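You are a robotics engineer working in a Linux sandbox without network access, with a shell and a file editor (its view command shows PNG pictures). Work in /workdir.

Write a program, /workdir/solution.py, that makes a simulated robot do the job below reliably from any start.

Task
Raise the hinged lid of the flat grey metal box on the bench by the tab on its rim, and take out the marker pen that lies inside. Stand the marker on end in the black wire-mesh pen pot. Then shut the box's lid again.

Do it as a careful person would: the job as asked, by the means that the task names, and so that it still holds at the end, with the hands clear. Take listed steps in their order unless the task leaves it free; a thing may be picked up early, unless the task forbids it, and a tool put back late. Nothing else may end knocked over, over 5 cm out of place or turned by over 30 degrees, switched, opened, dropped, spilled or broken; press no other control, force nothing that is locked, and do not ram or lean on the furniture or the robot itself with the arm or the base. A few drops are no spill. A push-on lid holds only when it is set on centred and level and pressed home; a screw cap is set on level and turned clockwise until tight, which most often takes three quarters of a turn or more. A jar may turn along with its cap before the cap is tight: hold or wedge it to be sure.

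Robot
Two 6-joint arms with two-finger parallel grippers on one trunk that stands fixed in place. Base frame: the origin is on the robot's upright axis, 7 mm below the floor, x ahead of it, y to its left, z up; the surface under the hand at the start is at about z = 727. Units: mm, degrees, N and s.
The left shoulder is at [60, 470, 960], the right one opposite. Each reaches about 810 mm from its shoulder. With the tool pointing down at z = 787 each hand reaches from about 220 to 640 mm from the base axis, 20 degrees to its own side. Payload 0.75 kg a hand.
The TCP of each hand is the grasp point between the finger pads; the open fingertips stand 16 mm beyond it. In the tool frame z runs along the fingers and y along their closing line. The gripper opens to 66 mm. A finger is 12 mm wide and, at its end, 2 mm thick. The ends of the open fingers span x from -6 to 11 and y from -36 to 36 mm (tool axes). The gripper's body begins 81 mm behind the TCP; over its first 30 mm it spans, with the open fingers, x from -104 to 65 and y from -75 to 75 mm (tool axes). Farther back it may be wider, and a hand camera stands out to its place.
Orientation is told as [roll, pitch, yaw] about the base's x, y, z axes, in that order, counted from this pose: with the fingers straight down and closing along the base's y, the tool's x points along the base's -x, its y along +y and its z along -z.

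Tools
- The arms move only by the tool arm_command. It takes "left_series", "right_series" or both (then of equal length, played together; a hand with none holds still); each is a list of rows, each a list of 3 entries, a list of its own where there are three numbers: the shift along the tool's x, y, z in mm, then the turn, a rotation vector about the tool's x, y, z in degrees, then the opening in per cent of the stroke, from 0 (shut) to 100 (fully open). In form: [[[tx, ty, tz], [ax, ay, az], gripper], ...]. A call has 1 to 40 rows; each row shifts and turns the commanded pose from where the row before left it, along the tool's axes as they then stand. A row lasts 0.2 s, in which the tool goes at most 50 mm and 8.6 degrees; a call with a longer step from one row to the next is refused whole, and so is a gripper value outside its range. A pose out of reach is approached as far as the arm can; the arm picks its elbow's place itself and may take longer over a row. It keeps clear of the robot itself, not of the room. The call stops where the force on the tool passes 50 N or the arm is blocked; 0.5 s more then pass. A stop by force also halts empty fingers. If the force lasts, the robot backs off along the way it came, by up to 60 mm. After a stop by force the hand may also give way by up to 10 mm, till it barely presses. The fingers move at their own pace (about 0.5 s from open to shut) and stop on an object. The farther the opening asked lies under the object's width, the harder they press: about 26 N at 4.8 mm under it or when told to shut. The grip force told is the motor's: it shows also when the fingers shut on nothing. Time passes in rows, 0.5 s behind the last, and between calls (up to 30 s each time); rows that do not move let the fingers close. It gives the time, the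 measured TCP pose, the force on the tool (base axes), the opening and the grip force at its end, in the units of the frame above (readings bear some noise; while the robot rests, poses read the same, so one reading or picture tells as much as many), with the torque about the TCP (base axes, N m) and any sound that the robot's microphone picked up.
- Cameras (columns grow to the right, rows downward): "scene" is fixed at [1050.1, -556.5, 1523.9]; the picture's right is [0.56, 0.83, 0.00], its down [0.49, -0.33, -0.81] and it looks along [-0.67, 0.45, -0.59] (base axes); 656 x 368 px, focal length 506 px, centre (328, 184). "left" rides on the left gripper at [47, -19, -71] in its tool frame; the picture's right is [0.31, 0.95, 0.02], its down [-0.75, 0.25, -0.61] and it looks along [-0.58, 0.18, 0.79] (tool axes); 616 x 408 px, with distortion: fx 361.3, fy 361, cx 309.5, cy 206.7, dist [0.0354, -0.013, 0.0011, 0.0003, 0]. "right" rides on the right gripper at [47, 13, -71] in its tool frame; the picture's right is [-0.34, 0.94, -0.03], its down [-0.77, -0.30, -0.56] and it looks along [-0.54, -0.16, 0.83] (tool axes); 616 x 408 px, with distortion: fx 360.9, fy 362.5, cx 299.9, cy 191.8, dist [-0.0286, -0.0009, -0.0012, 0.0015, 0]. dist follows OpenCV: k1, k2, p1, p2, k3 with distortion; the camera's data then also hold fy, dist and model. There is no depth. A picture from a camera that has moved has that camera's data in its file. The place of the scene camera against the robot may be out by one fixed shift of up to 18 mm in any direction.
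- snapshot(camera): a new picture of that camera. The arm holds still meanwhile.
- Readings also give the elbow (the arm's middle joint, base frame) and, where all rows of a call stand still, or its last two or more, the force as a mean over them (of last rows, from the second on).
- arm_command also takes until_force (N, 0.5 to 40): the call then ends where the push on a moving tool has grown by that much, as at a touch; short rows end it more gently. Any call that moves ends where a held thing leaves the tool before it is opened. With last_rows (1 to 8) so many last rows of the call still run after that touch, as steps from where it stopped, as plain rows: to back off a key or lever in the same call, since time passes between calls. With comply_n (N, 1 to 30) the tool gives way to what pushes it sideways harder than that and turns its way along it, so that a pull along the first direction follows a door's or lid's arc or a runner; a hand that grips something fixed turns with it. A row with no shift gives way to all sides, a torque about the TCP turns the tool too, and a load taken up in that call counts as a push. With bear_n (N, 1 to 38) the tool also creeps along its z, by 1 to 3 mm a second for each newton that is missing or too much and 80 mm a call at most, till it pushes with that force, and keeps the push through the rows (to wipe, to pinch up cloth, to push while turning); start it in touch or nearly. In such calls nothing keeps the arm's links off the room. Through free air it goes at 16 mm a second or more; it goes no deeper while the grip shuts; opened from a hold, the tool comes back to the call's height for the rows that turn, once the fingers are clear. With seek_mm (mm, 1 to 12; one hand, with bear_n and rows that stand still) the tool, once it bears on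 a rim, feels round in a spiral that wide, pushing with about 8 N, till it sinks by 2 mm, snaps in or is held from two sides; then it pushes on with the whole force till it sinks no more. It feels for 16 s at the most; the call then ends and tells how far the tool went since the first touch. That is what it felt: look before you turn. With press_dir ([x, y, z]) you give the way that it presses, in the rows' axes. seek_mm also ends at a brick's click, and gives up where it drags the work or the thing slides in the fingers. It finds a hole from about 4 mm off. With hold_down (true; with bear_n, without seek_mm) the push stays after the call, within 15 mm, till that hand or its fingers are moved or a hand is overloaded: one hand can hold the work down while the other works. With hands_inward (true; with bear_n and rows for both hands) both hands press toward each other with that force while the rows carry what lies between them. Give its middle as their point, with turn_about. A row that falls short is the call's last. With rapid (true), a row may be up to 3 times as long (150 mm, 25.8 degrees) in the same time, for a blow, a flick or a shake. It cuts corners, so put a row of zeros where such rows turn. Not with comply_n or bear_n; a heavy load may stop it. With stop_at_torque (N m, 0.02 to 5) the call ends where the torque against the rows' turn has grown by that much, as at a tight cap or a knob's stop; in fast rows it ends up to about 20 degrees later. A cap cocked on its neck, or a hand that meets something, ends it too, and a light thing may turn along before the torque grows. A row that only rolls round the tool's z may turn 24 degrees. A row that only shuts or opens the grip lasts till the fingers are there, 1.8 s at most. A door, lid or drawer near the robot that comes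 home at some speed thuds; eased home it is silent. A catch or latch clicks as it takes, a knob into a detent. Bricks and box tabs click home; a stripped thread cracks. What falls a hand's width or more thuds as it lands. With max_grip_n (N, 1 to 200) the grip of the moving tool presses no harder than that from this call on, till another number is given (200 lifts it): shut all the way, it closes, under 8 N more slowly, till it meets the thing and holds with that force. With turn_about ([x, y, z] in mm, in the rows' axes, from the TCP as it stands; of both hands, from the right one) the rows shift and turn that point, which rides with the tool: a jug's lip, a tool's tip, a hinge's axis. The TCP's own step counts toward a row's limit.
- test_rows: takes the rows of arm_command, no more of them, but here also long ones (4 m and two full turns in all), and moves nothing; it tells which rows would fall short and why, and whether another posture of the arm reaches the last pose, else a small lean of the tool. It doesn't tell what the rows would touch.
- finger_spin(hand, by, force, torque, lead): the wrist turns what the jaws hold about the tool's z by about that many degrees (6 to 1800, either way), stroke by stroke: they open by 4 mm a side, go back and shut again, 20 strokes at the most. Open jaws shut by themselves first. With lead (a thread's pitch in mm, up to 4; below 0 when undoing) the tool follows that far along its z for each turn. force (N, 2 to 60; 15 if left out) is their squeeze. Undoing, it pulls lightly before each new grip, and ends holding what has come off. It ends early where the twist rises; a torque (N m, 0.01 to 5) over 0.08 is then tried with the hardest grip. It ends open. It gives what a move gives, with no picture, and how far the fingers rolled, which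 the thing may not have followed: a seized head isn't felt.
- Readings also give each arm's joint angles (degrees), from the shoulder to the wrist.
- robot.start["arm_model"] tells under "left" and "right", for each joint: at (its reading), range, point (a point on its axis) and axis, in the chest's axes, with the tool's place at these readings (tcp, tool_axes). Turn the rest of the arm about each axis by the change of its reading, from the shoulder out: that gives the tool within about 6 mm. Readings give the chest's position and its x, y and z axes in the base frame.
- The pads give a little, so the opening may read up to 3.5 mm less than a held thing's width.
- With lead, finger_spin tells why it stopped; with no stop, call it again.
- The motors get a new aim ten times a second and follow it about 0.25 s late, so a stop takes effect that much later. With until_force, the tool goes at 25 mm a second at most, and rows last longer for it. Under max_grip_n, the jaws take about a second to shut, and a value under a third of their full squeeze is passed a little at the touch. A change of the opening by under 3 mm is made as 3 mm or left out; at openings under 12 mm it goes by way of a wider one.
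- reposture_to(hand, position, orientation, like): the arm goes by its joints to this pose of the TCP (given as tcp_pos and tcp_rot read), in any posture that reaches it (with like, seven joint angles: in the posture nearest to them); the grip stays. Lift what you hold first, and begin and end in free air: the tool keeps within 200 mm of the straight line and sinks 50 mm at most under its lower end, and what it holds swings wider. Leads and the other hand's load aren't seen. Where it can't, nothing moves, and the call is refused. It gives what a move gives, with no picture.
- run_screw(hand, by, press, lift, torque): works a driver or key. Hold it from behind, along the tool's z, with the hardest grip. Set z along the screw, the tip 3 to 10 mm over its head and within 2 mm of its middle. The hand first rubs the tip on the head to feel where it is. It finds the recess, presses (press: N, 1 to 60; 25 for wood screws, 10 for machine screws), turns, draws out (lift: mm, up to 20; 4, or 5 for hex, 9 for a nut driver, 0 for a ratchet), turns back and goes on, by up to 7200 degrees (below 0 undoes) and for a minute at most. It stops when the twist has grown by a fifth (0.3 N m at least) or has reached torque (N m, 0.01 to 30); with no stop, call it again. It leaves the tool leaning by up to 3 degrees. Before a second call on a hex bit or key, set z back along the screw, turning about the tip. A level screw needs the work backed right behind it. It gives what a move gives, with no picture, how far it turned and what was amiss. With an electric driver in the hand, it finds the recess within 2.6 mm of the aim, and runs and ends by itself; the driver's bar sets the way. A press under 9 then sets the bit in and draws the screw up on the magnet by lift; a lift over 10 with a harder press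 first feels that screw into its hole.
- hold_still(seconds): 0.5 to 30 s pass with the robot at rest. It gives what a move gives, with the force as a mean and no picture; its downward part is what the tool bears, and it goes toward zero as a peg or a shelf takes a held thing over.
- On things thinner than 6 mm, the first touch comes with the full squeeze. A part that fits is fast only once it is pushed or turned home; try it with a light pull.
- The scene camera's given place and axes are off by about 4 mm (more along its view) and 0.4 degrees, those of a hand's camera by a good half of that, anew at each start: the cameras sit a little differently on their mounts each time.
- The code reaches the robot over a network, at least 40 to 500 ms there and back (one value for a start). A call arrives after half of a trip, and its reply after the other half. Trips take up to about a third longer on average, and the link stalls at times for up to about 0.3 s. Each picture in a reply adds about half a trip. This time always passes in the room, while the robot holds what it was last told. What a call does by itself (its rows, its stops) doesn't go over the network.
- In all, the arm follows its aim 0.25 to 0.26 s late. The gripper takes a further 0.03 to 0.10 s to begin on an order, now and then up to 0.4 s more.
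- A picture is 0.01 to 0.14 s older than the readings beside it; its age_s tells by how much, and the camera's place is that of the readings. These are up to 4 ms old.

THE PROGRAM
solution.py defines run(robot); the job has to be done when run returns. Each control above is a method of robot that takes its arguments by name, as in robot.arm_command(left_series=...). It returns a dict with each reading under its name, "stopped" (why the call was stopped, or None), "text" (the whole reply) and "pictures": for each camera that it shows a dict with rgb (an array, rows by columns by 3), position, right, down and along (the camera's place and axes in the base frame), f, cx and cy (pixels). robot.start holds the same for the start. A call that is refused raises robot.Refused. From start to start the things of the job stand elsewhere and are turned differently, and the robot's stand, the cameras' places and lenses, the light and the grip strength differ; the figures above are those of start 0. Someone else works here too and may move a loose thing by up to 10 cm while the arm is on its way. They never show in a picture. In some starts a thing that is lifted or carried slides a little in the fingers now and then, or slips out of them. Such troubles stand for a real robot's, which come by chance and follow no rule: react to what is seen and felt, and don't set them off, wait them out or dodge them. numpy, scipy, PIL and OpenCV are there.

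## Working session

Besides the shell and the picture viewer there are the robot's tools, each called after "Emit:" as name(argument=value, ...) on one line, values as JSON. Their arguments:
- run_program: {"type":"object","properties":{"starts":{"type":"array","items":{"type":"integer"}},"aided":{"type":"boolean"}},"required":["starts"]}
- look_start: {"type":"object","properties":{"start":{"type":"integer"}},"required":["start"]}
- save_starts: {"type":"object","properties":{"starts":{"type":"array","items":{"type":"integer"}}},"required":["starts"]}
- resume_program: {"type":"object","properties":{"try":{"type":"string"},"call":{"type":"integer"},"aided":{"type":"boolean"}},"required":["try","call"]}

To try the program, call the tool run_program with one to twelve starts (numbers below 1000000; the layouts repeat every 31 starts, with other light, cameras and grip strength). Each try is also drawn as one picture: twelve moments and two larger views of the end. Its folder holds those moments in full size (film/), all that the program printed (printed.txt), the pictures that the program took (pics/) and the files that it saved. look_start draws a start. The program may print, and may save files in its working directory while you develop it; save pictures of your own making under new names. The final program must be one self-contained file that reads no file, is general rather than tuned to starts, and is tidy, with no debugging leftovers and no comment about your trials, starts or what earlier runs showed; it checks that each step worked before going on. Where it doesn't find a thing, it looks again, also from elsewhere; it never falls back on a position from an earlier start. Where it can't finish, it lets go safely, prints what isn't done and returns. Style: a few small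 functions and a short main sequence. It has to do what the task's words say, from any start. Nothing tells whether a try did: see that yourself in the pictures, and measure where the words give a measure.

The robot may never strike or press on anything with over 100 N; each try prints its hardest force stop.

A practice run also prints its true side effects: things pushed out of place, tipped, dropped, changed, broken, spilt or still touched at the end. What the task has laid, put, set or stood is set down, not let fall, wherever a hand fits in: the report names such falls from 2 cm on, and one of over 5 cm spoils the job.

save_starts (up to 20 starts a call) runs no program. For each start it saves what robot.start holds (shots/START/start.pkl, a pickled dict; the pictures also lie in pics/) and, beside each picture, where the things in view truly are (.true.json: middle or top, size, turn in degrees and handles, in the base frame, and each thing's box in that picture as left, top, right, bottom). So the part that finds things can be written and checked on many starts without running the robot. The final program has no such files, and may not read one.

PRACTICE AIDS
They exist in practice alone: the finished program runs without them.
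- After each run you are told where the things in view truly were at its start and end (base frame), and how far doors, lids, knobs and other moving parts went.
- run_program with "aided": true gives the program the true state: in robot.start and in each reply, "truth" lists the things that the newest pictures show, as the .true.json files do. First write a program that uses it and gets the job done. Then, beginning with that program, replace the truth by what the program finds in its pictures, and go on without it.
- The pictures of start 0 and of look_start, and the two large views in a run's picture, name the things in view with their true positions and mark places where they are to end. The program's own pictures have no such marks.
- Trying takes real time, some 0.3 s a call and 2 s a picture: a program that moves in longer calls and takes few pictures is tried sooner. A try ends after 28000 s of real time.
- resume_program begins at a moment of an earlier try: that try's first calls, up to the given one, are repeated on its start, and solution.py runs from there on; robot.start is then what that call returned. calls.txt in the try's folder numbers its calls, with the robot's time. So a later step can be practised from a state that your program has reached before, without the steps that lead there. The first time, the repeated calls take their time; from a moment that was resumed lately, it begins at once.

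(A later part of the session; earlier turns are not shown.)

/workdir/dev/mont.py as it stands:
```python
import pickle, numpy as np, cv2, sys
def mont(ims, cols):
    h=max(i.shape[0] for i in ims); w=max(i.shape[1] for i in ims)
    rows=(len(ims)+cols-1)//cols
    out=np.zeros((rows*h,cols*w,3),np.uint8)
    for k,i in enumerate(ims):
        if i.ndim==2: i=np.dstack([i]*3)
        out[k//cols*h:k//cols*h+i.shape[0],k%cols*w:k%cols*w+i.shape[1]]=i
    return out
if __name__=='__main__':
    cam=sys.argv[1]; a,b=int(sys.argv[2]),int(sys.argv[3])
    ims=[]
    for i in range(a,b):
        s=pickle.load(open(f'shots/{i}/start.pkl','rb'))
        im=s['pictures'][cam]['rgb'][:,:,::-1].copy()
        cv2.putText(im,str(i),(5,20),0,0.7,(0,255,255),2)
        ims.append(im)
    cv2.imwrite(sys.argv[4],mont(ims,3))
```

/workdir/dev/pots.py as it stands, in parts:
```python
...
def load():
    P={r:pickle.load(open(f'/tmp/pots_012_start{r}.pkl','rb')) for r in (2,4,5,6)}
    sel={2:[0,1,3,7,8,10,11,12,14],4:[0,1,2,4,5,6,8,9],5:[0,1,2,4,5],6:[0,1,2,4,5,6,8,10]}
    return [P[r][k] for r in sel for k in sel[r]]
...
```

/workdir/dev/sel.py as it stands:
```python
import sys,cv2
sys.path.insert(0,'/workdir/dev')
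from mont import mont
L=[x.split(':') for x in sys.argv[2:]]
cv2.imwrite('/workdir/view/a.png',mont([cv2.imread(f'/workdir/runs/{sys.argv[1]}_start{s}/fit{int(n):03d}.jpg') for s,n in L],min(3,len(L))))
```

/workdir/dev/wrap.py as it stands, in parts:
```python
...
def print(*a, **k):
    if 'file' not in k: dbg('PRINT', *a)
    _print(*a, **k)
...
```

Emit:
run_program(starts=[142,144,145,146,147,148,149,150,151,152,153,154], aided=true)

```text
start 142: the program ran to its end; ended at 285 s after 112 calls; force stops 0; side effects: none; picture: runs/034_start142/film.png
truly, at the start (base frame, mm): cash box lid middle [453.0, 41.0, 804.0], turned to -0.0 degrees (shut 0.0, open 105.0); pen pot top [346.0, -248.0, 730.0], turned 148.0 degrees; pen pot middle [346.0, -248.0, 775.0], turned 148.0 degrees; cash box middle [457.0, 42.0, 754.0], turned -78.0 degrees; orange clasp middle [415.0, -381.0, 769.0], turned to -0.0 degrees (shut 0.0, open 80.0); orange carrying handle middle [470.0, -417.0, 796.0], turned to -0.0 degrees (shut 0.0, open 95.0); craft case lid middle [461.0, -412.0, 785.0], turned to -0.0 degrees (shut 0.0, open 112.0)
truly, at the end (base frame, mm): cash box lid middle [454.0, 37.0, 804.0], turned to -0.0 degrees (shut 0.0, open 105.0); marker pen middle [351.0, -252.0, 798.0], turned 31.0 degrees; pen pot top [346.0, -248.0, 730.0], turned 148.0 degrees; orange carrying handle middle [470.0, -417.0, 796.0], turned to -0.0 degrees (shut 0.0, open 95.0); craft case lid middle [461.0, -412.0, 785.0], turned to -0.0 degrees (shut 0.0, open 112.0); orange clasp middle [415.0, -381.0, 769.0], turned to -0.0 degrees (shut 0.0, open 80.0); pen pot middle [346.0, -248.0, 775.0], turned 148.0 degrees; craft case middle [459.0, -410.0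, 752.0], turned -123.0 degrees
truly, parts that move: cash box lid turns from 0 (shut) to 105 (open) degrees: -0 at the start, -0 to 105 on the way, -0 at the end; orange clasp turns from 0 (shut) to 80 (open) degrees: -0 at the start, -0 to -0 on the way, -0 at the end; orange carrying handle turns from 0 (shut) to 95 (open) degrees: -0 at the start, -0 to -0 on the way, -0 at the end; craft case lid turns from 0 (shut) to 112 (open) degrees: -0 at the start, -0 to -0 on the way, -0 at the end
trying to stand the marker in the pot: the marker has moved

start 144: the program ran to its end; ended at 231 s after 94 calls; force stops 0; side effects: none; picture: runs/034_start144/film.png
truly, at the start (base frame, mm): cash box lid middle [420.0, 68.0, 787.0], turned to -0.0 degrees (shut 0.0, open 105.0); pen pot top [324.0, -206.0, 721.0], turned 81.0 degrees; pen pot middle [324.0, -206.0, 766.0], turned 81.0 degrees; orange carrying handle middle [488.0, -348.0, 788.0], turned to -0.0 degrees (shut 0.0, open 95.0); craft case lid middle [478.0, -353.0, 777.0], turned to -0.0 degrees (shut 0.0, open 112.0); orange clasp middle [427.0, -374.0, 761.0], turned to -0.0 degrees (shut 0.0, open 80.0); craft case middle [476.0, -353.0, 743.0], turned -67.0 degrees; card trimming middle [578.0, -269.0, 719.0], turned 68.0 degrees; beige film offcut middle [568.0, -294.0, 718.0], its own corners [[559.0, -281.0, 718.0], [564.0, -310.0, 718.0], [577.0, -307.0, 718.0], [572.0, -278.0, 718.0]], 100% lying open; card trimming middle [597.0, -257.0, 720.0], turned 33.0 degrees; pink film offcut middle [572.0, -326.0, 718.0], its own corners [[566.0, -318.0, 718.0], [568.0, -335.0, 718.0], [579.0, -333.0, 718.0], [576.0, -316.0, 718.0]], 100% lying open; card trimming middle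 [594.0, -294.0, 719.0], turned -18.0 degrees; cash box middle [424.0, 67.0, 742.0], turned -96.0 degrees; card trimming middle [606.0, -280.0, 720.0], turned -49.0 degrees; green film offcut middle [607.0, -287.0, 718.0], its own corners [[589.0, -269.0, 719.0], [600.0, -310.0, 718.0], [625.0, -305.0, 720.0], [615.0, -262.0, 718.0]], 100% lying open; cream film offcut middle [578.0, -346.0, 723.0], its own corners [[591.0, -347.0, 720.0], [570.0, -336.0, 723.0], [570.0, -342.0, 730.0], [590.0, -351.0, 728.0]], 86% lying open
truly, at the end (base frame, mm): cash box lid middle [423.0, 68.0, 787.0], turned to -0.0 degrees (shut 0.0, open 105.0); marker pen middle [331.0, -205.0, 789.0], turned 65.0 degrees; orange carrying handle middle [488.0, -348.0, 788.0], turned to -0.0 degrees (shut 0.0, open 95.0); craft case lid middle [478.0, -353.0, 777.0], turned to -0.0 degrees (shut 0.0, open 112.0); orange clasp middle [427.0, -374.0, 761.0], turned to -0.0 degrees (shut 0.0, open 80.0); pen pot middle [324.0, -206.0, 766.0], turned 81.0 degrees; craft case middle [476.0, -353.0, 743.0], turned -67.0 degrees
truly, parts that move: cash box lid turns from 0 (shut) to 105 (open) degrees: -0 at the start, -0 to 105 on the way, -0 at the end; orange carrying handle turns from 0 (shut) to 95 (open) degrees: -0 at the start, -0 to -0 on the way, -0 at the end; craft case lid turns from 0 (shut) to 112 (open) degrees: -0 at the start, -0 to -0 on the way, -0 at the end; orange clasp turns from 0 (shut) to 80 (open) degrees: -0 at the start, -0 to -0 on the way, -0 at the end

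start 145: the program ran to its end; ended at 255 s after 98 calls; force stops 0; side effects: none; picture: runs/034_start145/film.png
truly, at the start (base frame, mm): cash box lid middle [431.0, 55.0, 798.0], turned to -0.0 degrees (shut 0.0, open 105.0); pen pot top [269.0, -237.0, 724.0], turned 55.0 degrees; pen pot middle [269.0, -237.0, 769.0], turned 55.0 degrees; cash box middle [435.0, 55.0, 748.0], turned -85.0 degrees; orange carrying handle middle [468.0, -340.0, 790.0], turned to -0.0 degrees (shut 0.0, open 95.0); craft case lid middle [458.0, -343.0, 779.0], turned to -0.0 degrees (shut 0.0, open 112.0); orange clasp middle [406.0, -362.0, 763.0], turned to -0.0 degrees (shut 0.0, open 80.0); craft case middle [456.0, -344.0, 746.0], turned -70.0 degrees; card trimming middle [570.0, -282.0, 722.0], turned 66.0 degrees; beige film offcut middle [558.0, -307.0, 720.0], its own corners [[550.0, -293.0, 720.0], [554.0, -323.0, 720.0], [567.0, -321.0, 720.0], [563.0, -292.0, 720.0]], 100% lying open; card trimming middle [588.0, -271.0, 722.0], turned 31.0 degrees; card trimming middle [584.0, -308.0, 722.0], turned -18.0 degrees; pink film offcut middle [562.0, -339.0, 720.0], its own corners [[555.0, -331.0, 720.0], [557.0, -348.0, 720.0], [568.0, -346.0, 720.0], [566.0, -330.0, 720.0]], 100% lying open; card trimming middle [597.0, -294.0, 722.0], turned -51.0 degrees; green film offcut middle [598.0, -302.0, 721.0], its own corners [[581.0, -283.0, 721.0], [590.0, -325.0, 720.0], [616.0, -321.0, 723.0], [607.0, -277.0, 720.0]], 100% lying open; card trimming middle [588.0, -319.0, 723.0], turned -53.0 degrees
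truly, at the end (base frame, mm): cash box lid middle [441.0, 51.0, 798.0], turned to -0.0 degrees (shut 0.0, open 105.0); marker pen middle [264.0, -237.0, 791.0], turned 81.0 degrees; pen pot top [269.0, -237.0, 724.0], turned 55.0 degrees; orange carrying handle middle [468.0, -340.0, 790.0], turned to -0.0 degrees (shut 0.0, open 95.0); craft case lid middle [458.0, -343.0, 779.0], turned to -0.0 degrees (shut 0.0, open 112.0); orange clasp middle [406.0, -362.0, 763.0], turned to -0.0 degrees (shut 0.0, open 80.0); craft case middle [456.0, -344.0, 746.0], turned -70.0 degrees; pen pot middle [269.0, -237.0, 769.0], turned 55.0 degrees
truly, parts that move: cash box lid turns from 0 (shut) to 105 (open) degrees: -0 at the start, -0 to 105 on the way, -0 at the end; orange carrying handle turns from 0 (shut) to 95 (open) degrees: -0 at the start, -0 to -0 on the way, -0 at the end; craft case lid turns from 0 (shut) to 112 (open) degrees: -0 at the start, -0 to -0 on the way, -0 at the end; orange clasp turns from 0 (shut) to 80 (open) degrees: -0 at the start, -0 to -0 on the way, -0 at the end

start 146: the program ran to its end; ended at 360 s after 128 calls; force stops 0; side effects: none; picture: runs/034_start146/film.png
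truly, at the start (base frame, mm): cash box lid middle [365.0, 145.0, 790.0], turned to -0.0 degrees (shut 0.0, open 105.0); pen pot top [349.0, -157.0, 725.0], turned 47.0 degrees; pen pot middle [349.0, -157.0, 770.0], turned 47.0 degrees; cash box middle [368.0, 146.0, 746.0], turned -80.0 degrees; orange carrying handle middle [438.0, -291.0, 791.0], turned to -0.0 degrees (shut 0.0, open 95.0); craft case lid middle [433.0, -300.0, 780.0], turned to -0.0 degrees (shut 0.0, open 112.0); card trimming middle [553.0, -172.0, 723.0], turned 73.0 degrees; card trimming middle [570.0, -158.0, 723.0], turned 38.0 degrees; beige film offcut middle [544.0, -197.0, 721.0], its own corners [[534.0, -185.0, 721.0], [541.0, -213.0, 721.0], [554.0, -210.0, 721.0], [547.0, -182.0, 721.0]], 100% lying open; craft case middle [432.0, -302.0, 747.0], turned -28.0 degrees; card trimming middle [570.0, -195.0, 723.0], turned -11.0 degrees; card trimming middle [582.0, -180.0, 723.0], turned -45.0 degrees; green film offcut middle [583.0, -187.0, 722.0], its own corners [[564.0, -171.0, 723.0], [578.0, -211.0, 721.0], [602.0, -204.0, 725.0], [589.0, -162.0, 721.0]], 100% lying open; card trimming middle [577.0, -205.0, 723.0], turned -51.0 degrees; cream film offcut middle [559.0, -249.0, 726.0], its own corners [[572.0, -248.0, 723.0], [550.0, -240.0, 726.0], [550.0, -245.0, 733.0], [571.0, -252.0, 731.0]], 86% lying open; coral blossom sprig middle [661.0, 100.0, 759.0], turned -9.0 degrees
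truly, at the end (base frame, mm): cash box lid middle [365.0, 145.0, 790.0], turned to -0.0 degrees (shut 0.0, open 105.0); marker pen middle [347.0, -155.0, 792.0], turned 75.0 degrees; pen pot top [349.0, -157.0, 725.0], turned 47.0 degrees; orange carrying handle middle [438.0, -291.0, 791.0], turned to -0.0 degrees (shut 0.0, open 95.0); craft case lid middle [433.0, -300.0, 780.0], turned to -0.0 degrees (shut 0.0, open 112.0); craft case middle [432.0, -302.0, 747.0], turned -28.0 degrees
truly, parts that move: cash box lid turns from 0 (shut) to 105 (open) degrees: -0 at the start, -0 to 105 on the way, -0 at the end; orange carrying handle turns from 0 (shut) to 95 (open) degrees: -0 at the start, -0 to -0 on the way, -0 at the end; craft case lid turns from 0 (shut) to 112 (open) degrees: -0 at the start, -0 to -0 on the way, -0 at the end; orange clasp turns from 0 (shut) to 80 (open) degrees: -0 at the start, -0 to -0 on the way, -0 at the end
trying to stand the marker in the pot: the marker has moved

start 147: the program ran to its end; ended at 258 s after 99 calls; force stops 0; side effects: none; picture: runs/034_start147/film.png
truly, at the start (base frame, mm): cash box lid middle [453.0, 69.0, 781.0], turned to -0.0 degrees (shut 0.0, open 105.0); cash box middle [457.0, 69.0, 736.0], turned -88.0 degrees; pen pot middle [328.0, -233.0, 761.0], turned -99.0 degrees; orange clasp middle [487.0, -387.0, 755.0], turned to -0.0 degrees (shut 0.0, open 80.0); craft case lid middle [542.0, -380.0, 771.0], turned to -0.0 degrees (shut 0.0, open 112.0); torn carton flap middle [701.0, 302.0, 713.0], turned -82.0 degrees
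truly, at the end (base frame, mm): cash box lid middle [457.0, 69.0, 781.0], turned to -0.0 degrees (shut 0.0, open 105.0); marker pen middle [341.0, -224.0, 782.0], turned 36.0 degrees; orange clasp middle [487.0, -387.0, 755.0], turned to -0.0 degrees (shut 0.0, open 80.0); orange carrying handle middle [553.0, -379.0, 782.0], turned to -0.0 degrees (shut 0.0, open 95.0); craft case lid middle [542.0, -380.0, 771.0], turned to -0.0 degrees (shut 0.0, open 112.0); pen pot middle [328.0, -233.0, 761.0], turned -99.0 degrees
truly, parts that move: cash box lid turns from 0 (shut) to 105 (open) degrees: -0 at the start, -0 to 105 on the way, -0 at the end; orange clasp turns from 0 (shut) to 80 (open) degrees: -0 at the start, -0 to -0 on the way, -0 at the end; craft case lid turns from 0 (shut) to 112 (open) degrees: -0 at the start, -0 to -0 on the way, -0 at the end; orange carrying handle turns from 0 (shut) to 95 (open) degrees: -0 at the start, -0 to -0 on the way, -0 at the end

start 148: the program ran to its end; ended at 257 s after 98 calls; force stops 0; side effects: none; picture: runs/034_start148/film.png
truly, at the start (base frame, mm): cash box lid middle [431.0, 131.0, 802.0], turned to -0.0 degrees (shut 0.0, open 105.0); pen pot top [363.0, -229.0, 731.0], turned 18.0 degrees; pen pot middle [363.0, -229.0, 776.0], turned 18.0 degrees; orange clasp middle [468.0, -290.0, 770.0], turned to -0.0 degrees (shut 0.0, open 80.0); orange carrying handle middle [534.0, -289.0, 797.0], turned to -0.0 degrees (shut 0.0, open 95.0); craft case lid middle [523.0, -289.0, 786.0], turned to -0.0 degrees (shut 0.0, open 112.0); cash box middle [435.0, 130.0, 753.0], turned -102.0 degrees; craft case middle [521.0, -289.0, 753.0], turned -90.0 degrees; card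 trimming middle [616.0, -212.0, 729.0], turned 71.0 degrees; beige film offcut middle [607.0, -238.0, 727.0], its own corners [[597.0, -225.0, 727.0], [603.0, -254.0, 727.0], [616.0, -251.0, 727.0], [610.0, -222.0, 727.0]], 100% lying open; card trimming middle [633.0, -199.0, 729.0], turned 36.0 degrees
truly, at the end (base frame, mm): cash box lid middle [474.0, 121.0, 802.0], turned to -0.0 degrees (shut 0.0, open 105.0); marker pen middle [364.0, -231.0, 798.0], turned -148.0 degrees; pen pot top [363.0, -229.0, 731.0], turned 18.0 degrees; orange clasp middle [468.0, -290.0, 770.0], turned to -0.0 degrees (shut 0.0, open 80.0); orange carrying handle middle [534.0, -289.0, 797.0], turned to -0.0 degrees (shut 0.0, open 95.0); pen pot middle [363.0, -229.0, 776.0], turned 18.0 degrees; craft case lid middle [523.0, -289.0, 786.0], turned to -0.0 degrees (shut 0.0, open 112.0)
truly, parts that move: cash box lid turns from 0 (shut) to 105 (open) degrees: -0 at the start, -0 to 105 on the way, -0 at the end; orange clasp turns from 0 (shut) to 80 (open) degrees: -0 at the start, -0 to -0 on the way, -0 at the end; orange carrying handle turns from 0 (shut) to 95 (open) degrees: -0 at the start, -0 to -0 on the way, -0 at the end; craft case lid turns from 0 (shut) to 112 (open) degrees: -0 at the start, -0 to -0 on the way, -0 at the end

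start 149: the program ran to its end; ended at 284 s after 98 calls; force stops 0; side effects: none; picture: runs/034_start149/film.png
truly, at the start (base frame, mm): cash box lid middle [392.0, -24.0, 787.0], turned to -0.0 degrees (shut 0.0, open 105.0); pen pot top [244.0, -241.0, 715.0], turned -76.0 degrees; pen pot middle [244.0, -241.0, 760.0], turned -76.0 degrees; cash box middle [396.0, -25.0, 738.0], turned -102.0 degrees; orange clasp middle [354.0, -410.0, 754.0], turned to -0.0 degrees (shut 0.0, open 80.0); orange carrying handle middle [418.0, -425.0, 781.0], turned to -0.0 degrees (shut 0.0, open 95.0); craft case lid middle [408.0, -422.0, 770.0], turned to -0.0 degrees (shut 0.0, open 112.0); craft case middle [406.0, -422.0, 737.0], turned -103.0 degrees; card trimming middle [508.0, -358.0, 713.0], turned 60.0 degrees; beige film offcut middle [494.0, -381.0, 711.0], its own corners [[487.0, -367.0, 711.0], [487.0, -396.0, 711.0], [501.0, -396.0, 711.0], [500.0, -367.0, 711.0]], 100% lying open; card trimming middle [527.0, -349.0, 713.0], turned 25.0 degrees
truly, at the end (base frame, mm): cash box lid middle [392.0, -24.0, 787.0], turned to -0.0 degrees (shut 0.0, open 105.0); marker pen middle [250.0, -239.0, 782.0], turned 121.0 degrees; pen pot top [244.0, -241.0, 715.0], turned -76.0 degrees; orange carrying handle middle [418.0, -425.0, 781.0], turned to -0.0 degrees (shut 0.0, open 95.0); craft case lid middle [408.0, -422.0, 770.0], turned to -0.0 degrees (shut 0.0, open 112.0); orange clasp middle [354.0, -410.0, 754.0], turned to -0.0 degrees (shut 0.0, open 80.0); craft case middle [406.0, -422.0, 737.0], turned -103.0 degrees; pen pot middle [244.0, -241.0, 760.0], turned -76.0 degrees
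truly, parts that move: cash box lid turns from 0 (shut) to 105 (open) degrees: -0 at the start, -0 to 105 on the way, -0 at the end; orange clasp turns from 0 (shut) to 80 (open) degrees: -0 at the start, -0 to -0 on the way, -0 at the end; orange carrying handle turns from 0 (shut) to 95 (open) degrees: -0 at the start, -0 to -0 on the way, -0 at the end; craft case lid turns from 0 (shut) to 112 (open) degrees: -0 at the start, -0 to -0 on the way, -0 at the end

start 150: the program ran to its end; ended at 262 s after 95 calls; force stops 0; side effects: none; picture: runs/034_start150/film.png
truly, at the start (base frame, mm): cash box lid middle [411.0, -30.0, 788.0], turned to -0.0 degrees (shut 0.0, open 105.0); pen pot top [303.0, -194.0, 720.0], turned 100.0 degrees; pen pot middle [303.0, -194.0, 765.0], turned 100.0 degrees; cash box middle [414.0, -31.0, 742.0], turned -101.0 degrees; orange clasp middle [360.0, -466.0, 759.0], turned to -0.0 degrees (shut 0.0, open 80.0)
truly, at the end (base frame, mm): cash box lid middle [423.0, -35.0, 788.0], turned to -0.0 degrees (shut 0.0, open 105.0); marker pen middle [308.0, -188.0, 788.0], turned 64.0 degrees; pen pot top [303.0, -194.0, 720.0], turned 100.0 degrees; orange carrying handle middle [422.0, -490.0, 786.0], turned to -0.0 degrees (shut 0.0, open 95.0); craft case lid middle [412.0, -486.0, 775.0], turned to -0.0 degrees (shut 0.0, open 112.0); craft case middle [410.0, -485.0, 742.0], turned -112.0 degrees; pen pot middle [303.0, -194.0, 765.0], turned 100.0 degrees
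truly, parts that move: cash box lid turns from 0 (shut) to 105 (open) degrees: -0 at the start, -0 to 105 on the way, -0 at the end; orange clasp turns from 0 (shut) to 80 (open) degrees: -0 at the start, -0 to -0 on the way, -0 at the end; orange carrying handle turns from 0 (shut) to 95 (open) degrees: -0 at the start, -0 to -0 on the way, -0 at the end; craft case lid turns from 0 (shut) to 112 (open) degrees: -0 at the start, -0 to -0 on the way, -0 at the end

start 151: the program ran to its end; ended at 247 s after 97 calls; force stops 0; side effects: none; picture: runs/034_start151/film.png
truly, at the start (base frame, mm): cash box lid middle [387.0, 11.0, 795.0], turned to -0.0 degrees (shut 0.0, open 105.0); orange carrying handle middle [413.0, -397.0, 788.0], turned to -0.0 degrees (shut 0.0, open 95.0); cash box middle [391.0, 10.0, 745.0], turned -97.0 degrees; craft case lid middle [402.0, -397.0, 777.0], turned to -0.0 degrees (shut 0.0, open 112.0); pen pot middle [277.0, -356.0, 767.0], turned -56.0 degrees; orange clasp middle [347.0, -401.0, 761.0], turned to -0.0 degrees (shut 0.0, open 80.0); craft case middle [400.0, -398.0, 744.0], turned -87.0 degrees; card trimming middle [506.0, -338.0, 720.0], turned 61.0 degrees; card trimming middle [526.0, -328.0, 720.0], turned 25.0 degrees; beige film offcut middle [492.0, -361.0, 718.0], its own corners [[485.0, -347.0, 718.0], [486.0, -376.0, 718.0], [500.0, -376.0, 718.0], [499.0, -346.0, 718.0]], 100% lying open; card trimming middle [518.0, -364.0, 720.0], turned -26.0 degrees; card trimming middle [532.0, -352.0, 720.0], turned -57.0 degrees; green film offcut middle [533.0, -360.0, 719.0], its own corners [[517.0, -339.0, 719.0], [522.0, -381.0, 718.0], [548.0, -380.0, 720.0], [544.0, -336.0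, 718.0]], 100% lying open; pink film offcut middle [493.0, -393.0, 718.0], its own corners [[487.0, -385.0, 718.0], [488.0, -402.0, 718.0], [498.0, -401.0, 718.0], [498.0, -385.0, 718.0]], 100% lying open; card trimming middle [521.0, -378.0, 720.0], turned -23.0 degrees; card trimming middle [506.0, -398.0, 720.0], turned -28.0 degrees
truly, at the end (base frame, mm): cash box lid middle [389.0, 10.0, 795.0], turned to -0.0 degrees (shut 0.0, open 105.0); marker pen middle [281.0, -354.0, 789.0], turned 19.0 degrees; orange carrying handle middle [413.0, -397.0, 788.0], turned to -0.0 degrees (shut 0.0, open 95.0); craft case lid middle [402.0, -397.0, 777.0], turned to -0.0 degrees (shut 0.0, open 112.0); orange clasp middle [347.0, -401.0, 761.0], turned to -0.0 degrees (shut 0.0, open 80.0); pen pot middle [277.0, -356.0, 767.0], turned -56.0 degrees; craft case middle [400.0, -398.0, 744.0], turned -87.0 degrees; cream film offcut middle [495.0, -415.0, 723.0], its own corners [[509.0, -417.0, 720.0], [489.0, -404.0, 723.0], [488.0, -409.0, 730.0], [507.0, -421.0, 728.0]], 86% lying open
truly, parts that move: cash box lid turns from 0 (shut) to 105 (open) degrees: -0 at the start, -0 to 105 on the way, -0 at the end; orange carrying handle turns from 0 (shut) to 95 (open) degrees: -0 at the start, -0 to -0 on the way, -0 at the end; craft case lid turns from 0 (shut) to 112 (open) degrees: -0 at the start, -0 to -0 on the way, -0 at the end; orange clasp turns from 0 (shut) to 80 (open) degrees: -0 at the start, -0 to -0 on the way, -0 at the end

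start 152: the program ran to its end; ended at 238 s after 97 calls; force stops 0; side effects: none; picture: runs/034_start152/film.png
truly, at the start (base frame, mm): cash box lid middle [426.0, -3.0, 798.0], turned to -0.0 degrees (shut 0.0, open 105.0); pen pot middle [333.0, -282.0, 777.0], turned -26.0 degrees; cash box middle [429.0, -2.0, 753.0], turned -74.0 degrees; orange carrying handle middle [476.0, -423.0, 799.0], turned to -0.0 degrees (shut 0.0, open 95.0); craft case lid middle [467.0, -428.0, 788.0], turned to -0.0 degrees (shut 0.0, open 112.0); orange clasp middle [418.0, -455.0, 772.0], turned to -0.0 degrees (shut 0.0, open 80.0); craft case middle [465.0, -429.0, 754.0], turned -61.0 degrees; card trimming middle [582.0, -357.0, 730.0], turned 64.0 degrees; beige film offcut middle [570.0, -382.0, 729.0], its own corners [[562.0, -367.0, 729.0], [565.0, -397.0, 729.0], [578.0, -396.0, 729.0], [575.0, -366.0, 729.0]], 100% lying open; card trimming middle [601.0, -347.0, 731.0], turned 28.0 degrees; card trimming middle [596.0, -383.0, 730.0], turned -22.0 degrees; card trimming middle [609.0, -370.0, 731.0], turned -54.0 degrees; green film offcut middle [610.0, -378.0, 729.0], its own corners [[593.0, -358.0, 730.0], [601.0, -400.0, 729.0], [626.0, -397.0, 731.0], [620.0, -354.0, 729.0]], 100% lying open; card trimming middle [600.0, -397.0, 731.0], turned -20.0 degrees; coral blossom sprig middle [733.0, -107.0, 767.0], turned -18.0 degrees; grey film offcut middle [609.0, -442.0, 729.0], its own corners [[591.0, -417.0, 729.0], [596.0, -470.0, 729.0], [626.0, -467.0, 729.0], [621.0, -414.0, 729.0]], 100% lying open
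truly, at the end (base frame, mm): cash box lid middle [426.0, -4.0, 798.0], turned to -0.0 degrees (shut 0.0, open 105.0); marker pen middle [333.0, -280.0, 800.0], turned -10.0 degrees; orange carrying handle middle [476.0, -423.0, 799.0], turned to -0.0 degrees (shut 0.0, open 95.0); craft case lid middle [467.0, -428.0, 788.0], turned to -0.0 degrees (shut 0.0, open 112.0); pen pot middle [333.0, -282.0, 777.0], turned -26.0 degrees; craft case middle [465.0, -429.0, 754.0], turned -61.0 degrees
truly, parts that move: cash box lid turns from 0 (shut) to 105 (open) degrees: -0 at the start, -0 to 105 on the way, -0 at the end; orange carrying handle turns from 0 (shut) to 95 (open) degrees: -0 at the start, -0 to -0 on the way, -0 at the end; craft case lid turns from 0 (shut) to 112 (open) degrees: -0 at the start, -0 to -0 on the way, -0 at the end; orange clasp turns from 0 (shut) to 80 (open) degrees: -0 at the start, -0 to -0 on the way, -0 at the end

start 153: the program ran to its end; ended at 289 s after 117 calls; force stops 0; side effects: none; picture: runs/034_start153/film.png
truly, at the start (base frame, mm): cash box lid middle [417.0, -22.0, 797.0], turned to -0.0 degrees (shut 0.0, open 105.0); pen pot top [275.0, -371.0, 731.0], turned -139.0 degrees; cash box middle [421.0, -23.0, 752.0], turned -106.0 degrees; pen pot middle [275.0, -371.0, 776.0], turned -139.0 degrees; orange carrying handle middle [468.0, -480.0, 797.0], turned to -0.0 degrees (shut 0.0, open 95.0); orange clasp middle [402.0, -478.0, 770.0], turned to -0.0 degrees (shut 0.0, open 80.0); craft case lid middle [457.0, -480.0, 786.0], turned to -0.0 degrees (shut 0.0, open 112.0); craft case middle [455.0, -480.0, 753.0], turned -92.0 degrees; card trimming middle [558.0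, -377.0, 728.0], turned 62.0 degrees; beige film offcut middle [545.0, -401.0, 727.0], its own corners [[537.0, -387.0, 727.0], [539.0, -416.0, 727.0], [552.0, -416.0, 727.0], [551.0, -386.0, 727.0]], 100% lying open; card trimming middle [578.0, -367.0, 729.0], turned 26.0 degrees
truly, at the end (base frame, mm): cash box lid middle [420.0, -23.0, 797.0], turned to -0.0 degrees (shut 0.0, open 105.0); marker pen middle [272.0, -378.0, 798.0], turned -72.0 degrees; pen pot top [275.0, -371.0, 731.0], turned -139.0 degrees; orange carrying handle middle [468.0, -480.0, 797.0], turned to -0.0 degrees (shut 0.0, open 95.0); craft case lid middle [457.0, -480.0, 786.0], turned to -0.0 degrees (shut 0.0, open 112.0); pen pot middle [275.0, -371.0, 776.0], turned -139.0 degrees; orange clasp middle [402.0, -478.0, 770.0], turned to -0.0 degrees (shut 0.0, open 80.0); craft case middle [455.0, -480.0, 753.0], turned -92.0 degrees
truly, parts that move: cash box lid turns from 0 (shut) to 105 (open) degrees: -0 at the start, -0 to 105 on the way, -0 at the end; orange carrying handle turns from 0 (shut) to 95 (open) degrees: -0 at the start, -0 to -0 on the way, -0 at the end; orange clasp turns from 0 (shut) to 80 (open) degrees: -0 at the start, -0 to -0 on the way, -0 at the end; craft case lid turns from 0 (shut) to 112 (open) degrees: -0 at the start, -0 to -0 on the way, -0 at the end
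trying to stand the marker in the pot: the marker is not in the fingers

start 154: the program ran to its end; ended at 260 s after 104 calls; force stops 1, the hardest at 50 N; side effects: none; picture: runs/034_start154/film.png
truly, at the start (base frame, mm): cash box lid middle [428.0, 30.0, 809.0], turned to -0.0 degrees (shut 0.0, open 105.0); cash box middle [432.0, 29.0, 758.0], turned -110.0 degrees; pen pot middle [422.0, -258.0, 778.0], turned 156.0 degrees; orange clasp middle [417.0, -410.0, 772.0], turned to -0.0 degrees (shut 0.0, open 80.0); orange carrying handle middle [477.0, -437.0, 799.0], turned to -0.0 degrees (shut 0.0, open 95.0); craft case lid middle [467.0, -433.0, 788.0], turned to -0.0 degrees (shut 0.0, open 112.0)
truly, at the end (base frame, mm): cash box lid middle [443.0, 24.0, 809.0], turned to -0.0 degrees (shut 0.0, open 105.0); marker pen middle [416.0, -270.0, 801.0], turned -15.0 degrees; orange carrying handle middle [477.0, -437.0, 799.0], turned to -0.0 degrees (shut 0.0, open 95.0); craft case lid middle [467.0, -433.0, 788.0], turned to -0.0 degrees (shut 0.0, open 112.0); orange clasp middle [417.0, -410.0, 772.0], turned to -0.0 degrees (shut 0.0, open 80.0); pen pot middle [422.0, -258.0, 778.0], turned 156.0 degrees
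truly, parts that move: cash box lid turns from 0 (shut) to 105 (open) degrees: -0 at the start, -0 to 105 on the way, -0 at the end; orange clasp turns from 0 (shut) to 80 (open) degrees: -0 at the start, -0 to -0 on the way, -0 at the end; orange carrying handle turns from 0 (shut) to 95 (open) degrees: -0 at the start, -0 to -0 on the way, -0 at the end; craft case lid turns from 0 (shut) to 112 (open) degrees: -0 at the start, -0 to -0 on the way, -0 at the end
trying to open the box: stopped in row 3 (left hand): the force on the tool passed its limit at 50 N (the readings are from after the stop); the commanded pose is now the measured one
```

```bash
cd /workdir && for s in 148 154 150 145; do sh dev/brief.sh "034_start$s" | cut -c1-900; done; grep -v "^CORR" runs/034_start154/dbg.txt | sed -n 10,36p | cut -c1-170
```

```text
== 034_start148
B(-0,519,112) P[363,-229,776] b70 p69 b78 b84 b77 b79 B(37.3,526,109) M[442,128,740],-103,0 b64 c+5.1 r2-17 <29 left left: row 1 (row 1: the arm can't take that pose from this posture; sh> B(105,546,101) M[464,127,740],-108,0 b70 p61 b60 #13L87 c_r50$1 b74 #15L70 c#16:1.1 cy-0z+0 cy+0z+1 M[355,-229,922],-153,93 p62 p70 #19H82 #20H55 cy+0z-1 M[362,-231,801],-163,93 p60 M[364,-231,798],-148,91 p53 #23S80 b72 b73 b74 cbite+2.8 B(35.9,559,92) b69 c+2.5 <91 left thud> r-4-6 B(-0,559,91) b77
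== 034_start154
B(-0,520,-3) P[422,-258,778] b71 p78 b79 b85 b77 b79 B(39.7,520,-4) M[433,29,742],-110,0 b58 c+6.1 r0-5 <32 left row 3 (left hand): the force on the tool passed its limit at 50 N (the> 
   the force on the tool passed its limit at 50 N (the readings are from after the stop); the commanded pose is now the measured one
  B(105,530,-9) M[444,26,742],-112,0 b78 p65 b74 #13L87 c_r70$0 b46! #15L70 c#16:1.1 cy-2z-2 cy+1z+5 B(105,526,-7) M[419,-280,908],11,84 p67 p63 #19H37 #20H65 cy-0z+6 M[421,-266,801],36,86 p52 M[416,-270,801],-15,90 p62 #23S79 b79 b75 b73 cbite+2.5 B(37.2,532,-15) b76 c-1.6 r1-8 B(-0,532,-15) b80
== 034_start150
B(-0,495,-47) P[303,-194,765] b67 p80 b72 b90 b80 b81 B(38,501,-51) M[420,-35,729],-101,0 b70 c+4.0 r2-16 B(105,509,-54) M[428,-36,729],-103,0 b68 p63 b73 #13L82 c_r70$0 b80 #15L72 c#16:1.3 cy+2z-0 cy-2z-1 M[312,-197,917],-112,91 p65 M[312,-197,917],-123,91 p70 #19H77 #20H80 cy-1z+2 M[307,-189,788],-134,91 p56 M[308,-188,788],64,90 p62 #23S81 b69 b63 b75 cbite+4.4 B(41.6,508,-53) b65 c-3.8 r0-8 B(-0,508,-53) b75
== 034_start145
B(-0,525,64) P[269,-237,769] b95 p73 b80 b78 b73 b83 B(38,533,61) M[443,52,733],-84,0 b71 c+2.0 r1-13 B(105,538,60) M[448,52,733],-85,0 b71 p66 b73 #13L83 c_r60$1 b90 #15L68 c#16:1.1 cy-3z-6 cy+1z-1 M[276,-233,919],160,90 p63 M[276,-233,919],159,90 p66 #19H85 #20H74 cy+2z+4 M[264,-238,791],-33,90 p53 M[264,-237,791],81,90 p56 #23S76 b67 b75 b80 cbite+2.2 B(40.7,535,61) b58 c+0.9 r0-7 B(-0,535,61) b72
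5 FIT 5 box 0.79 ok (0.79/54 0.79/54 0.58/28 0.57/28) [726.7] [433.9, 30.7, -19.9] [1.068] [0.0]
6 21.1 left 13 p [311.7, 126.8, 957.1] q [50, 9, 100, 9, 61, 1] F [12, -12, 2] w 66.0 0.0
7 FIT 6 box 0.85 ok (0.85/57 0.85/57 0.47/13 0.47/13) [728.8] [433.1, 31.9, -19.9] [1.069] [-0.0]
8 32.1 left 30 p [320.5, 98.2, 866.7] q [44, 26, 137, -29, -61, 89] F [2, -4, 6] w 38.9 0.0
9 FIT 7 box 0.77 ok [729.2] [432.2, 32.2, -19.9] [1.069] [-0.0]
10 35.8 left 6 p [329.0, 97.7, 797.2] q [43, 42, 132, -27, -70, 84] F [-6, 4, 11] w 38.9 0.0
11 FIT 8 box 0.79 ok [729.0] [432.4, 32.2, -19.9] [1.07] [-0.0]
12 39.1 left 4 p [341.0, 92.0, 795.2] q [42, 43, 129, -29, -69, 86] F [-8, 5, 10] w 38.9 0.0
13 41.5 left 4 p [346.6, 91.2, 824.0] q [44, 36, 131, -26, -63, 93] F [9, -6, -17] w 22.1 0.9
14 42.9 left 4 p [347.9, 89.6, 842.0] q [45, 28, 131, -26, -48, 93] F [7, -8, -16] w 22.3 0.9
15 44.2 left 4 p [356.1, 85.3, 863.2] q [46, 24, 130, -25, -42, 96] F [-3, 6, -13] w 25.4 0.8
16 45.6 left 4 p [366.1, 81.3, 882.1] q [46, 20, 128, -24, -36, 98] F [-3, 4, -12] w 25.4 1.4
17 47.0 left 4 p [377.5, 75.8, 903.4] q [47, 18, 125, -23, -29, 100] F [-1, 2, -14] w 25.4 1.2
18 48.4 left 4 p [390.6, 68.8, 920.5] q [47, 16, 122, -22, -22, 100] F [-1, 5, -11] w 25.4 0.8
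   T cash box lid (39.7, [520.0, -4.0, 787.0])
   T marker pen ([433.0, 29.0, 742.0], -110.0, 0, [135.0, 20.0, 18.0])
19 FIT 9 box 0.58 ok [729.3] [435.9, 30.8, -19.8] [1.07] [39.4]
20 51.5 left 4 p [413.9, 65.5, 935.5] q [46, 17, 118, -20, -20, 104] F [-12, 10, 2] w 25.2 0.2
21 53.0 left 4 p [429.8, 60.2, 945.6] q [47, 17, 111, -17, -7, 110] F [0, 3, -10] w 25.4 0.8
22 54.6 left 5 p [450.2, 55.4, 959.4] q [47, 18, 102, -8, 6, 106] F [-12, 14, 0] w 22.6 0.7
23 56.0 left 4 p [472.1, 46.3, 970.0] q [47, 22, 91, -8, 20, 110] F [-12, 13, -2] w 19.7 0.3
24 57.5 left 5 p [494.6, 38.3, 976.5] q [45, 27, 77, -3, 34, 108] F [-15, 14, -3] w 19.7 0.0
25 59.1 left 5 p [516.8, 30.5, 980.4] q [43, 35, 61, 4, 49, 105] F [-19, 16, -5] w 19.7 0.1
26 60.9 left 6 p [543.9, 27.4, 980.5] q [35, 41, 54, 34, 53, 88] F [-21, 13, -3] w 19.7 0.2
27 63.1 left 8 p [570.2, 17.3, 976.5] q [33, 45, 51, 42, 47, 96] F [-23, 14, -3] w 25.7 0.3
28 67.1 left 17 p [591.4, 9.2, 965.6] q [32, 50, 46, 51, 46, 97] F [-20, 11, 1] w 31.0 0.9
SWING 1 3 1 0 2 3 5 2 2 2 1 1 1 3 2
```

```bash
cd /workdir && grep -v "^CORR" runs/034_start154/dbg.txt | sed -n 37,46p | cut -c1-170; echo; grep -v "^CORR\|T marker" runs/034_start148/dbg.txt | sed -n 12,43p | cut -c1-250; python3 dev/sel.py 034 154:8 154:9 154:10 148:8 148:9 150:9
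```

```text
29 69.1 left 3 p [591.2, 8.9, 966.0] q [32, 50, 46, 51, 46, 97] F [6, -2, 1] w 40.8 0.1
30 70.8 left 5 p [597.7, 6.7, 967.7] q [32, 49, 50, 54, 39, 94] F [36, -22, -8] w 41.3 1.3
31 72.4 left 5 p [597.8, 6.3, 967.5] q [33, 49, 50, 53, 38, 96] F [26, -15, -22] w 41.3 1.3
32 73.4 left 29 p [592.0, 5.5, 961.2] q [33, 49, 51, 53, 39, 95] F [-14, 7, -2] w 66.0 0.0 NOTE ['stopped in row 3 (left hand): the force on the tool passed its limit at 
PRINT trying to open the box: stopped in row 3 (left hand): the force on the tool passed its limit at 50 N (the readings are from after the stop); the commanded pose is n
33 74.6 left 3 p [592.5, 5.3, 962.1] q [33, 49, 51, 53, 39, 95] F [-16, 8, -1] w 66.0 0.0
34 76.6 left 7 p [583.6, 33.9, 989.9] q [31, 41, 61, 57, 39, 90] F [23, -15, -1] w 66.0 0.1
35 78.8 left 7 p [582.1, 35.2, 1077.1] q [31, 39, 47, 44, 49, 107] F [-6, 4, -9] w 66.0 0.1
36 84.4 left 25 p [338.2, 404.0, 1154.1] q [13, -23, 96, 1, 89, 13] F [11, -3, 8] w 66.0 0.1
37 87.6 right 13 p [348.2, -393.6, 1145.0] q [15, -19, 95, 0, 90, 15] F [-8, -4, -10] w 66.0 0.0

7 FIT 6 box 0.84 ok (0.84/57 0.84/58 0.47/14 0.41/9) [732.2] [423.4, 132.2, -12.3] [0.988] [-0.0]
8 32.7 left 27 p [319.6, 182.7, 868.1] q [38, 22, 152, -21, -69, 83] F [2, -4, 5] w 41.0 0.0
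9 FIT 7 box 0.77 ok [730.3] [423.2, 132.0, -12.2] [0.987] [-0.0]
10 37.1 left 7 p [331.4, 184.8, 792.6] q [35, 42, 145, -23, -80, 77] F [-5, 1, 12] w 41.0 0.1
11 FIT 8 box 0.79 ok [730.1] [423.1, 132.1, -12.2] [0.988] [-0.0]
12 40.9 left 4 p [345.7, 183.1, 791.1] q [34, 42, 142, -25, -78, 78] F [-8, 2, 4] w 41.0 0.1
13 43.4 left 4 p [348.9, 182.3, 819.6] q [34, 35, 145, -22, -74, 88] F [6, -2, -19] w 23.0 1.2
14 44.8 left 4 p [352.6, 178.4, 838.3] q [36, 26, 145, -21, -60, 89] F [5, -4, -17] w 23.0 0.6
15 46.1 left 3 p [359.9, 176.9, 858.4] q [37, 20, 144, -21, -52, 92] F [-5, 4, -14] w 23.0 0.9
16 47.4 left 3 p [368.9, 174.8, 877.0] q [38, 15, 143, -19, -45, 94] F [-3, 4, -14] w 23.0 0.3
17 48.9 left 4 p [379.7, 171.3, 892.6] q [38, 12, 141, -18, -38, 96] F [-4, 4, -13] w 26.3 0.5
18 50.5 left 4 p [393.4, 167.0, 909.4] q [38, 9, 137, -17, -32, 97] F [-2, 3, -12] w 26.3 0.6
   T cash box lid (37.3, [526.0, 109.0, 781.0])
19 FIT 9 box 0.64 ok [729.6] [425.0, 131.7, -12.2] [0.987] [40.0]
20 53.6 left 4 p [410.0, 171.0, 919.1] q [37, 9, 135, -15, -29, 101] F [-6, 2, -11] w 26.3 0.3
21 55.1 left 4 p [424.4, 167.5, 931.3] q [38, 7, 130, -11, -17, 106] F [-2, 2, -11] w 23.4 0.1
22 56.6 left 4 p [442.7, 161.9, 946.0] q [38, 7, 122, -11, -4, 112] F [-4, 5, -9] w 23.4 0.4
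23 58.1 left 4 p [462.2, 156.6, 955.1] q [38, 9, 113, -2, 9, 107] F [-14, 8, 0] w 20.2 0.0
24 59.7 left 4 p [482.3, 152.6, 957.2] q [37, 13, 103, -1, 22, 110] F [-15, 8, 0] w 20.2 0.1
25 61.1 left 4 p [504.8, 144.3, 965.7] q [36, 18, 91, 2, 35, 109] F [-15, 9, 2] w 20.2 0.0
26 62.6 left 4 p [526.4, 137.3, 970.1] q [34, 25, 78, 8, 48, 106] F [-17, 6, 7] w 16.6 0.0
27 65.1 left 9 p [548.8, 132.1, 973.0] q [30, 32, 65, 17, 58, 101] F [-17, 5, 7] w 16.6 0.1
28 70.6 left 24 p [572.0, 130.3, 973.1] q [24, 40, 54, 34, 67, 94] F [-20, 5, 9] w 16.6 0.0
SWING 3 3 2 2 2 2 5 4 7 7 3 7 10 14 17
29 72.3 left 3 p [572.7, 130.3, 975.0] q [24, 40, 54, 34, 67, 94] F [-3, 2, 0] w 27.7 0.0 NOTE ["left hand out of reach, approached as far as the arm can: row 1 (row 1: the arm can't take that pose from this posture; short by 0.0 mm and 4.0 degrees)"
30 74.0 left 5 p [577.7, 136.3, 1003.6] q [23, 34, 61, 39, 60, 89] F [15, -8, -1] w 28.1 0.0
31 75.4 left 3 p [575.6, 133.7, 1008.5] q [23, 34, 60, 38, 60, 91] F [-15, 6, -7] w 28.1 0.0
32 81.1 left 25 p [340.7, 234.1, 1026.6] q [30, -3, 103, 19, 74, 2] F [14, -8, 3] w 65.9 0.0
   T cash box lid (105.0, [546.0, 101.0, 781.0])
33 FIT 10 box 0.70 ok (0.32/2 0.50/24 0.52/46 0.70/63) [730.0] [449.6, 117.9, -18.8] [0.988] [105.1]
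34 87.6 left 13 p [343.0, 402.2, 1150.8] q [12, -21, 95, 2, 90, 15] F [1, -1, -10] w 65.9 0.0
35 90.9 right 13 p [316.0, -328.2, 963.9] q [6, 4, 115, 34, 88, -32] F [3, -1, 8] w 65.9 0.0
```

View /workdir/view/a.png

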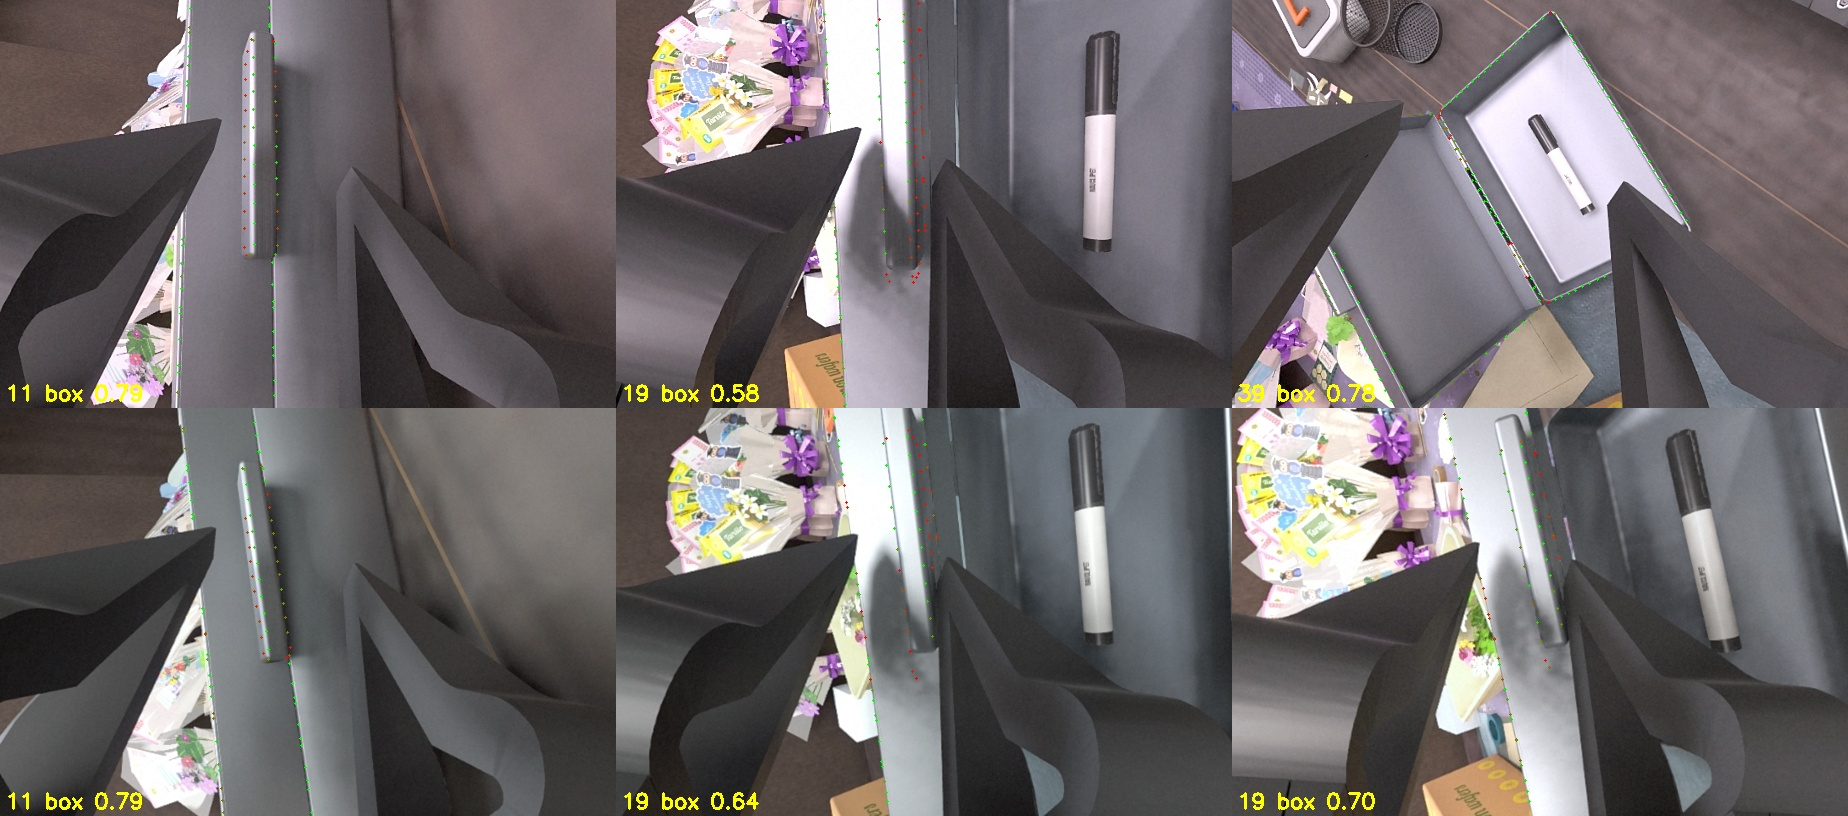

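```bash
cd /workdir && ls runs/034_start154/film runs/034_start148/film | head -32; python3 - <<'E'
import pickle,numpy as np
log=pickle.load(open('runs/034_start154/log.pkl','rb'))
for n in (28,29,30,31,32,34):
    r=log[n][2]; print(n,r['left_tcp_pos'],r['left_tcp_rot'],r['left_joint angles'],r['left_wrist_torque'],r['left_elbow'])
    print(np.round([r[0]+r[1] for r in log[n][1]['left_series']],1)[:5].tolist())
E
```

```text
runs/034_start148/film:
00_0s.png
01_15s.png
02_33s.png
03_54s.png
04_65s.png
05_88s.png
06_111s.png
07_145s.png
08_163s.png
09_206s.png
10_229s.png
11_257s.png

runs/034_start154/film:
00_0s.png
01_15s.png
02_32s.png
03_52s.png
04_69s.png
05_91s.png
06_105s.png
07_139s.png
08_164s.png
09_204s.png
10_226s.png
11_260s.png
28 [591.4, 9.2, 965.6] [-25.1, 54.2, 76.7] [31.7, 50.5, 0.0, 45.8, 51.0, 46.4, 97.4] [0.1, -0.05, -0.07] [289.0, 328.2, 1105.0]
[[0.7, -3.6, 2.2, 0.3, 0.7, -0.7], [-0.4, -0.9, 1.0, 0.1, 0.4, -0.7], [-0.4, -0.9, 1.0, 0.1, 0.4, -0.7], [-0.4, -0.9, 1.0, 0.1, 0.4, -0.6], [-0.4, -0.9, 1.0, 0.1, 0.4, -0.5]]
29 [591.2, 8.9, 966.0] [-25.8, 54.1, 75.8] [31.7, 50.5, 0.0, 45.8, 51.2, 46.4, 96.7] [0.14, 0.17, -0.23] [289.0, 328.2, 1105.0]
[[0.0, 0.0, 0.0, 0.0, 0.0, 0.0], [0.0, 0.0, 0.0, 0.0, 0.0, 0.0], [0.0, 0.0, 0.0, 0.0, 0.0, 0.0]]
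30 [597.7, 6.7, 967.7] [-30.8, 55.4, 75.5] [32.4, 48.9, 0.0, 50.2, 54.3, 39.4, 93.8] [0.25, 0.11, -0.32] [284.2, 327.8, 1112.0]
[[27.8, -4.9, -14.2, 2.3, 2.4, 1.7], [4.8, -3.0, -2.5, 1.6, 0.7, -0.0], [5.0, -3.1, -2.1, 1.5, 0.7, 0.0], [4.8, -3.1, -2.1, 1.5, 0.6, -0.0], [0.0, -0.0, 0.0, 0.0, 0.0, 0.0]]
31 [597.8, 6.3, 967.5] [-29.2, 55.6, 78.2] [32.7, 48.7, 0.0, 50.5, 53.3, 38.5, 96.1] [0.0, 0.09, -0.22] [283.0, 327.1, 1113.0]
[[-3.3, 2.2, 1.5, -0.5, -0.5, -0.9], [8.8, -3.6, -5.8, 0.7, 0.3, 0.6], [12.6, -5.3, -6.6, 0.9, 0.8, 0.5], [16.0, -7.0, -7.4, 1.1, 1.2, 0.5], [0.0, -0.0, 0.0, 0.0, 0.0, 0.0]]
32 [592.0, 5.5, 961.2] [-29.1, 54.4, 76.7] [32.9, 48.6, 0.0, 51.3, 53.1, 39.4, 94.7] [0.15, 0.1, -0.29] [281.9, 327.0, 1114.0]
[[-18.7, 19.1, 5.0, -3.4, -2.5, 2.6], [29.0, -3.7, -21.2, 0.4, 1.3, 4.4], [28.2, -4.6, -21.6, 0.5, 1.2, 4.4], [27.4, -5.4, -22.0, 0.6, 1.1, 4.4], [26.6, -6.2, -22.4, 0.7, 1.0, 4.3]]
34 [583.6, 33.9, 989.9] [-30.5, 55.1, 75.9] [30.8, 40.9, 0.0, 60.6, 57.0, 39.4, 89.8] [0.07, -0.24, 0.27] [267.2, 346.1, 1148.1]
[[18.1, -7.1, -19.3, 1.1, 1.2, 0.8], [-0.1, -0.2, -5.9, 0.1, -0.0, -0.0], [-0.1, 0.8, -5.8, -0.3, -0.1, 0.0], [-0.1, 0.3, -5.8, -0.1, -0.0, -0.0], [-0.0, -0.0, -5.8, -0.0, -0.0, -0.0]]
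```

```bash
cd /workdir && python3 - <<'E'
import cv2,numpy as np
a=cv2.imread('runs/034_start154/film/04_69s.png'); b=cv2.imread('runs/034_start148/film/04_65s.png'); print(a.shape)
cv2.imwrite('view/a.png',np.hstack([a,b]))
E
```

```text
(400, 640, 3)
```

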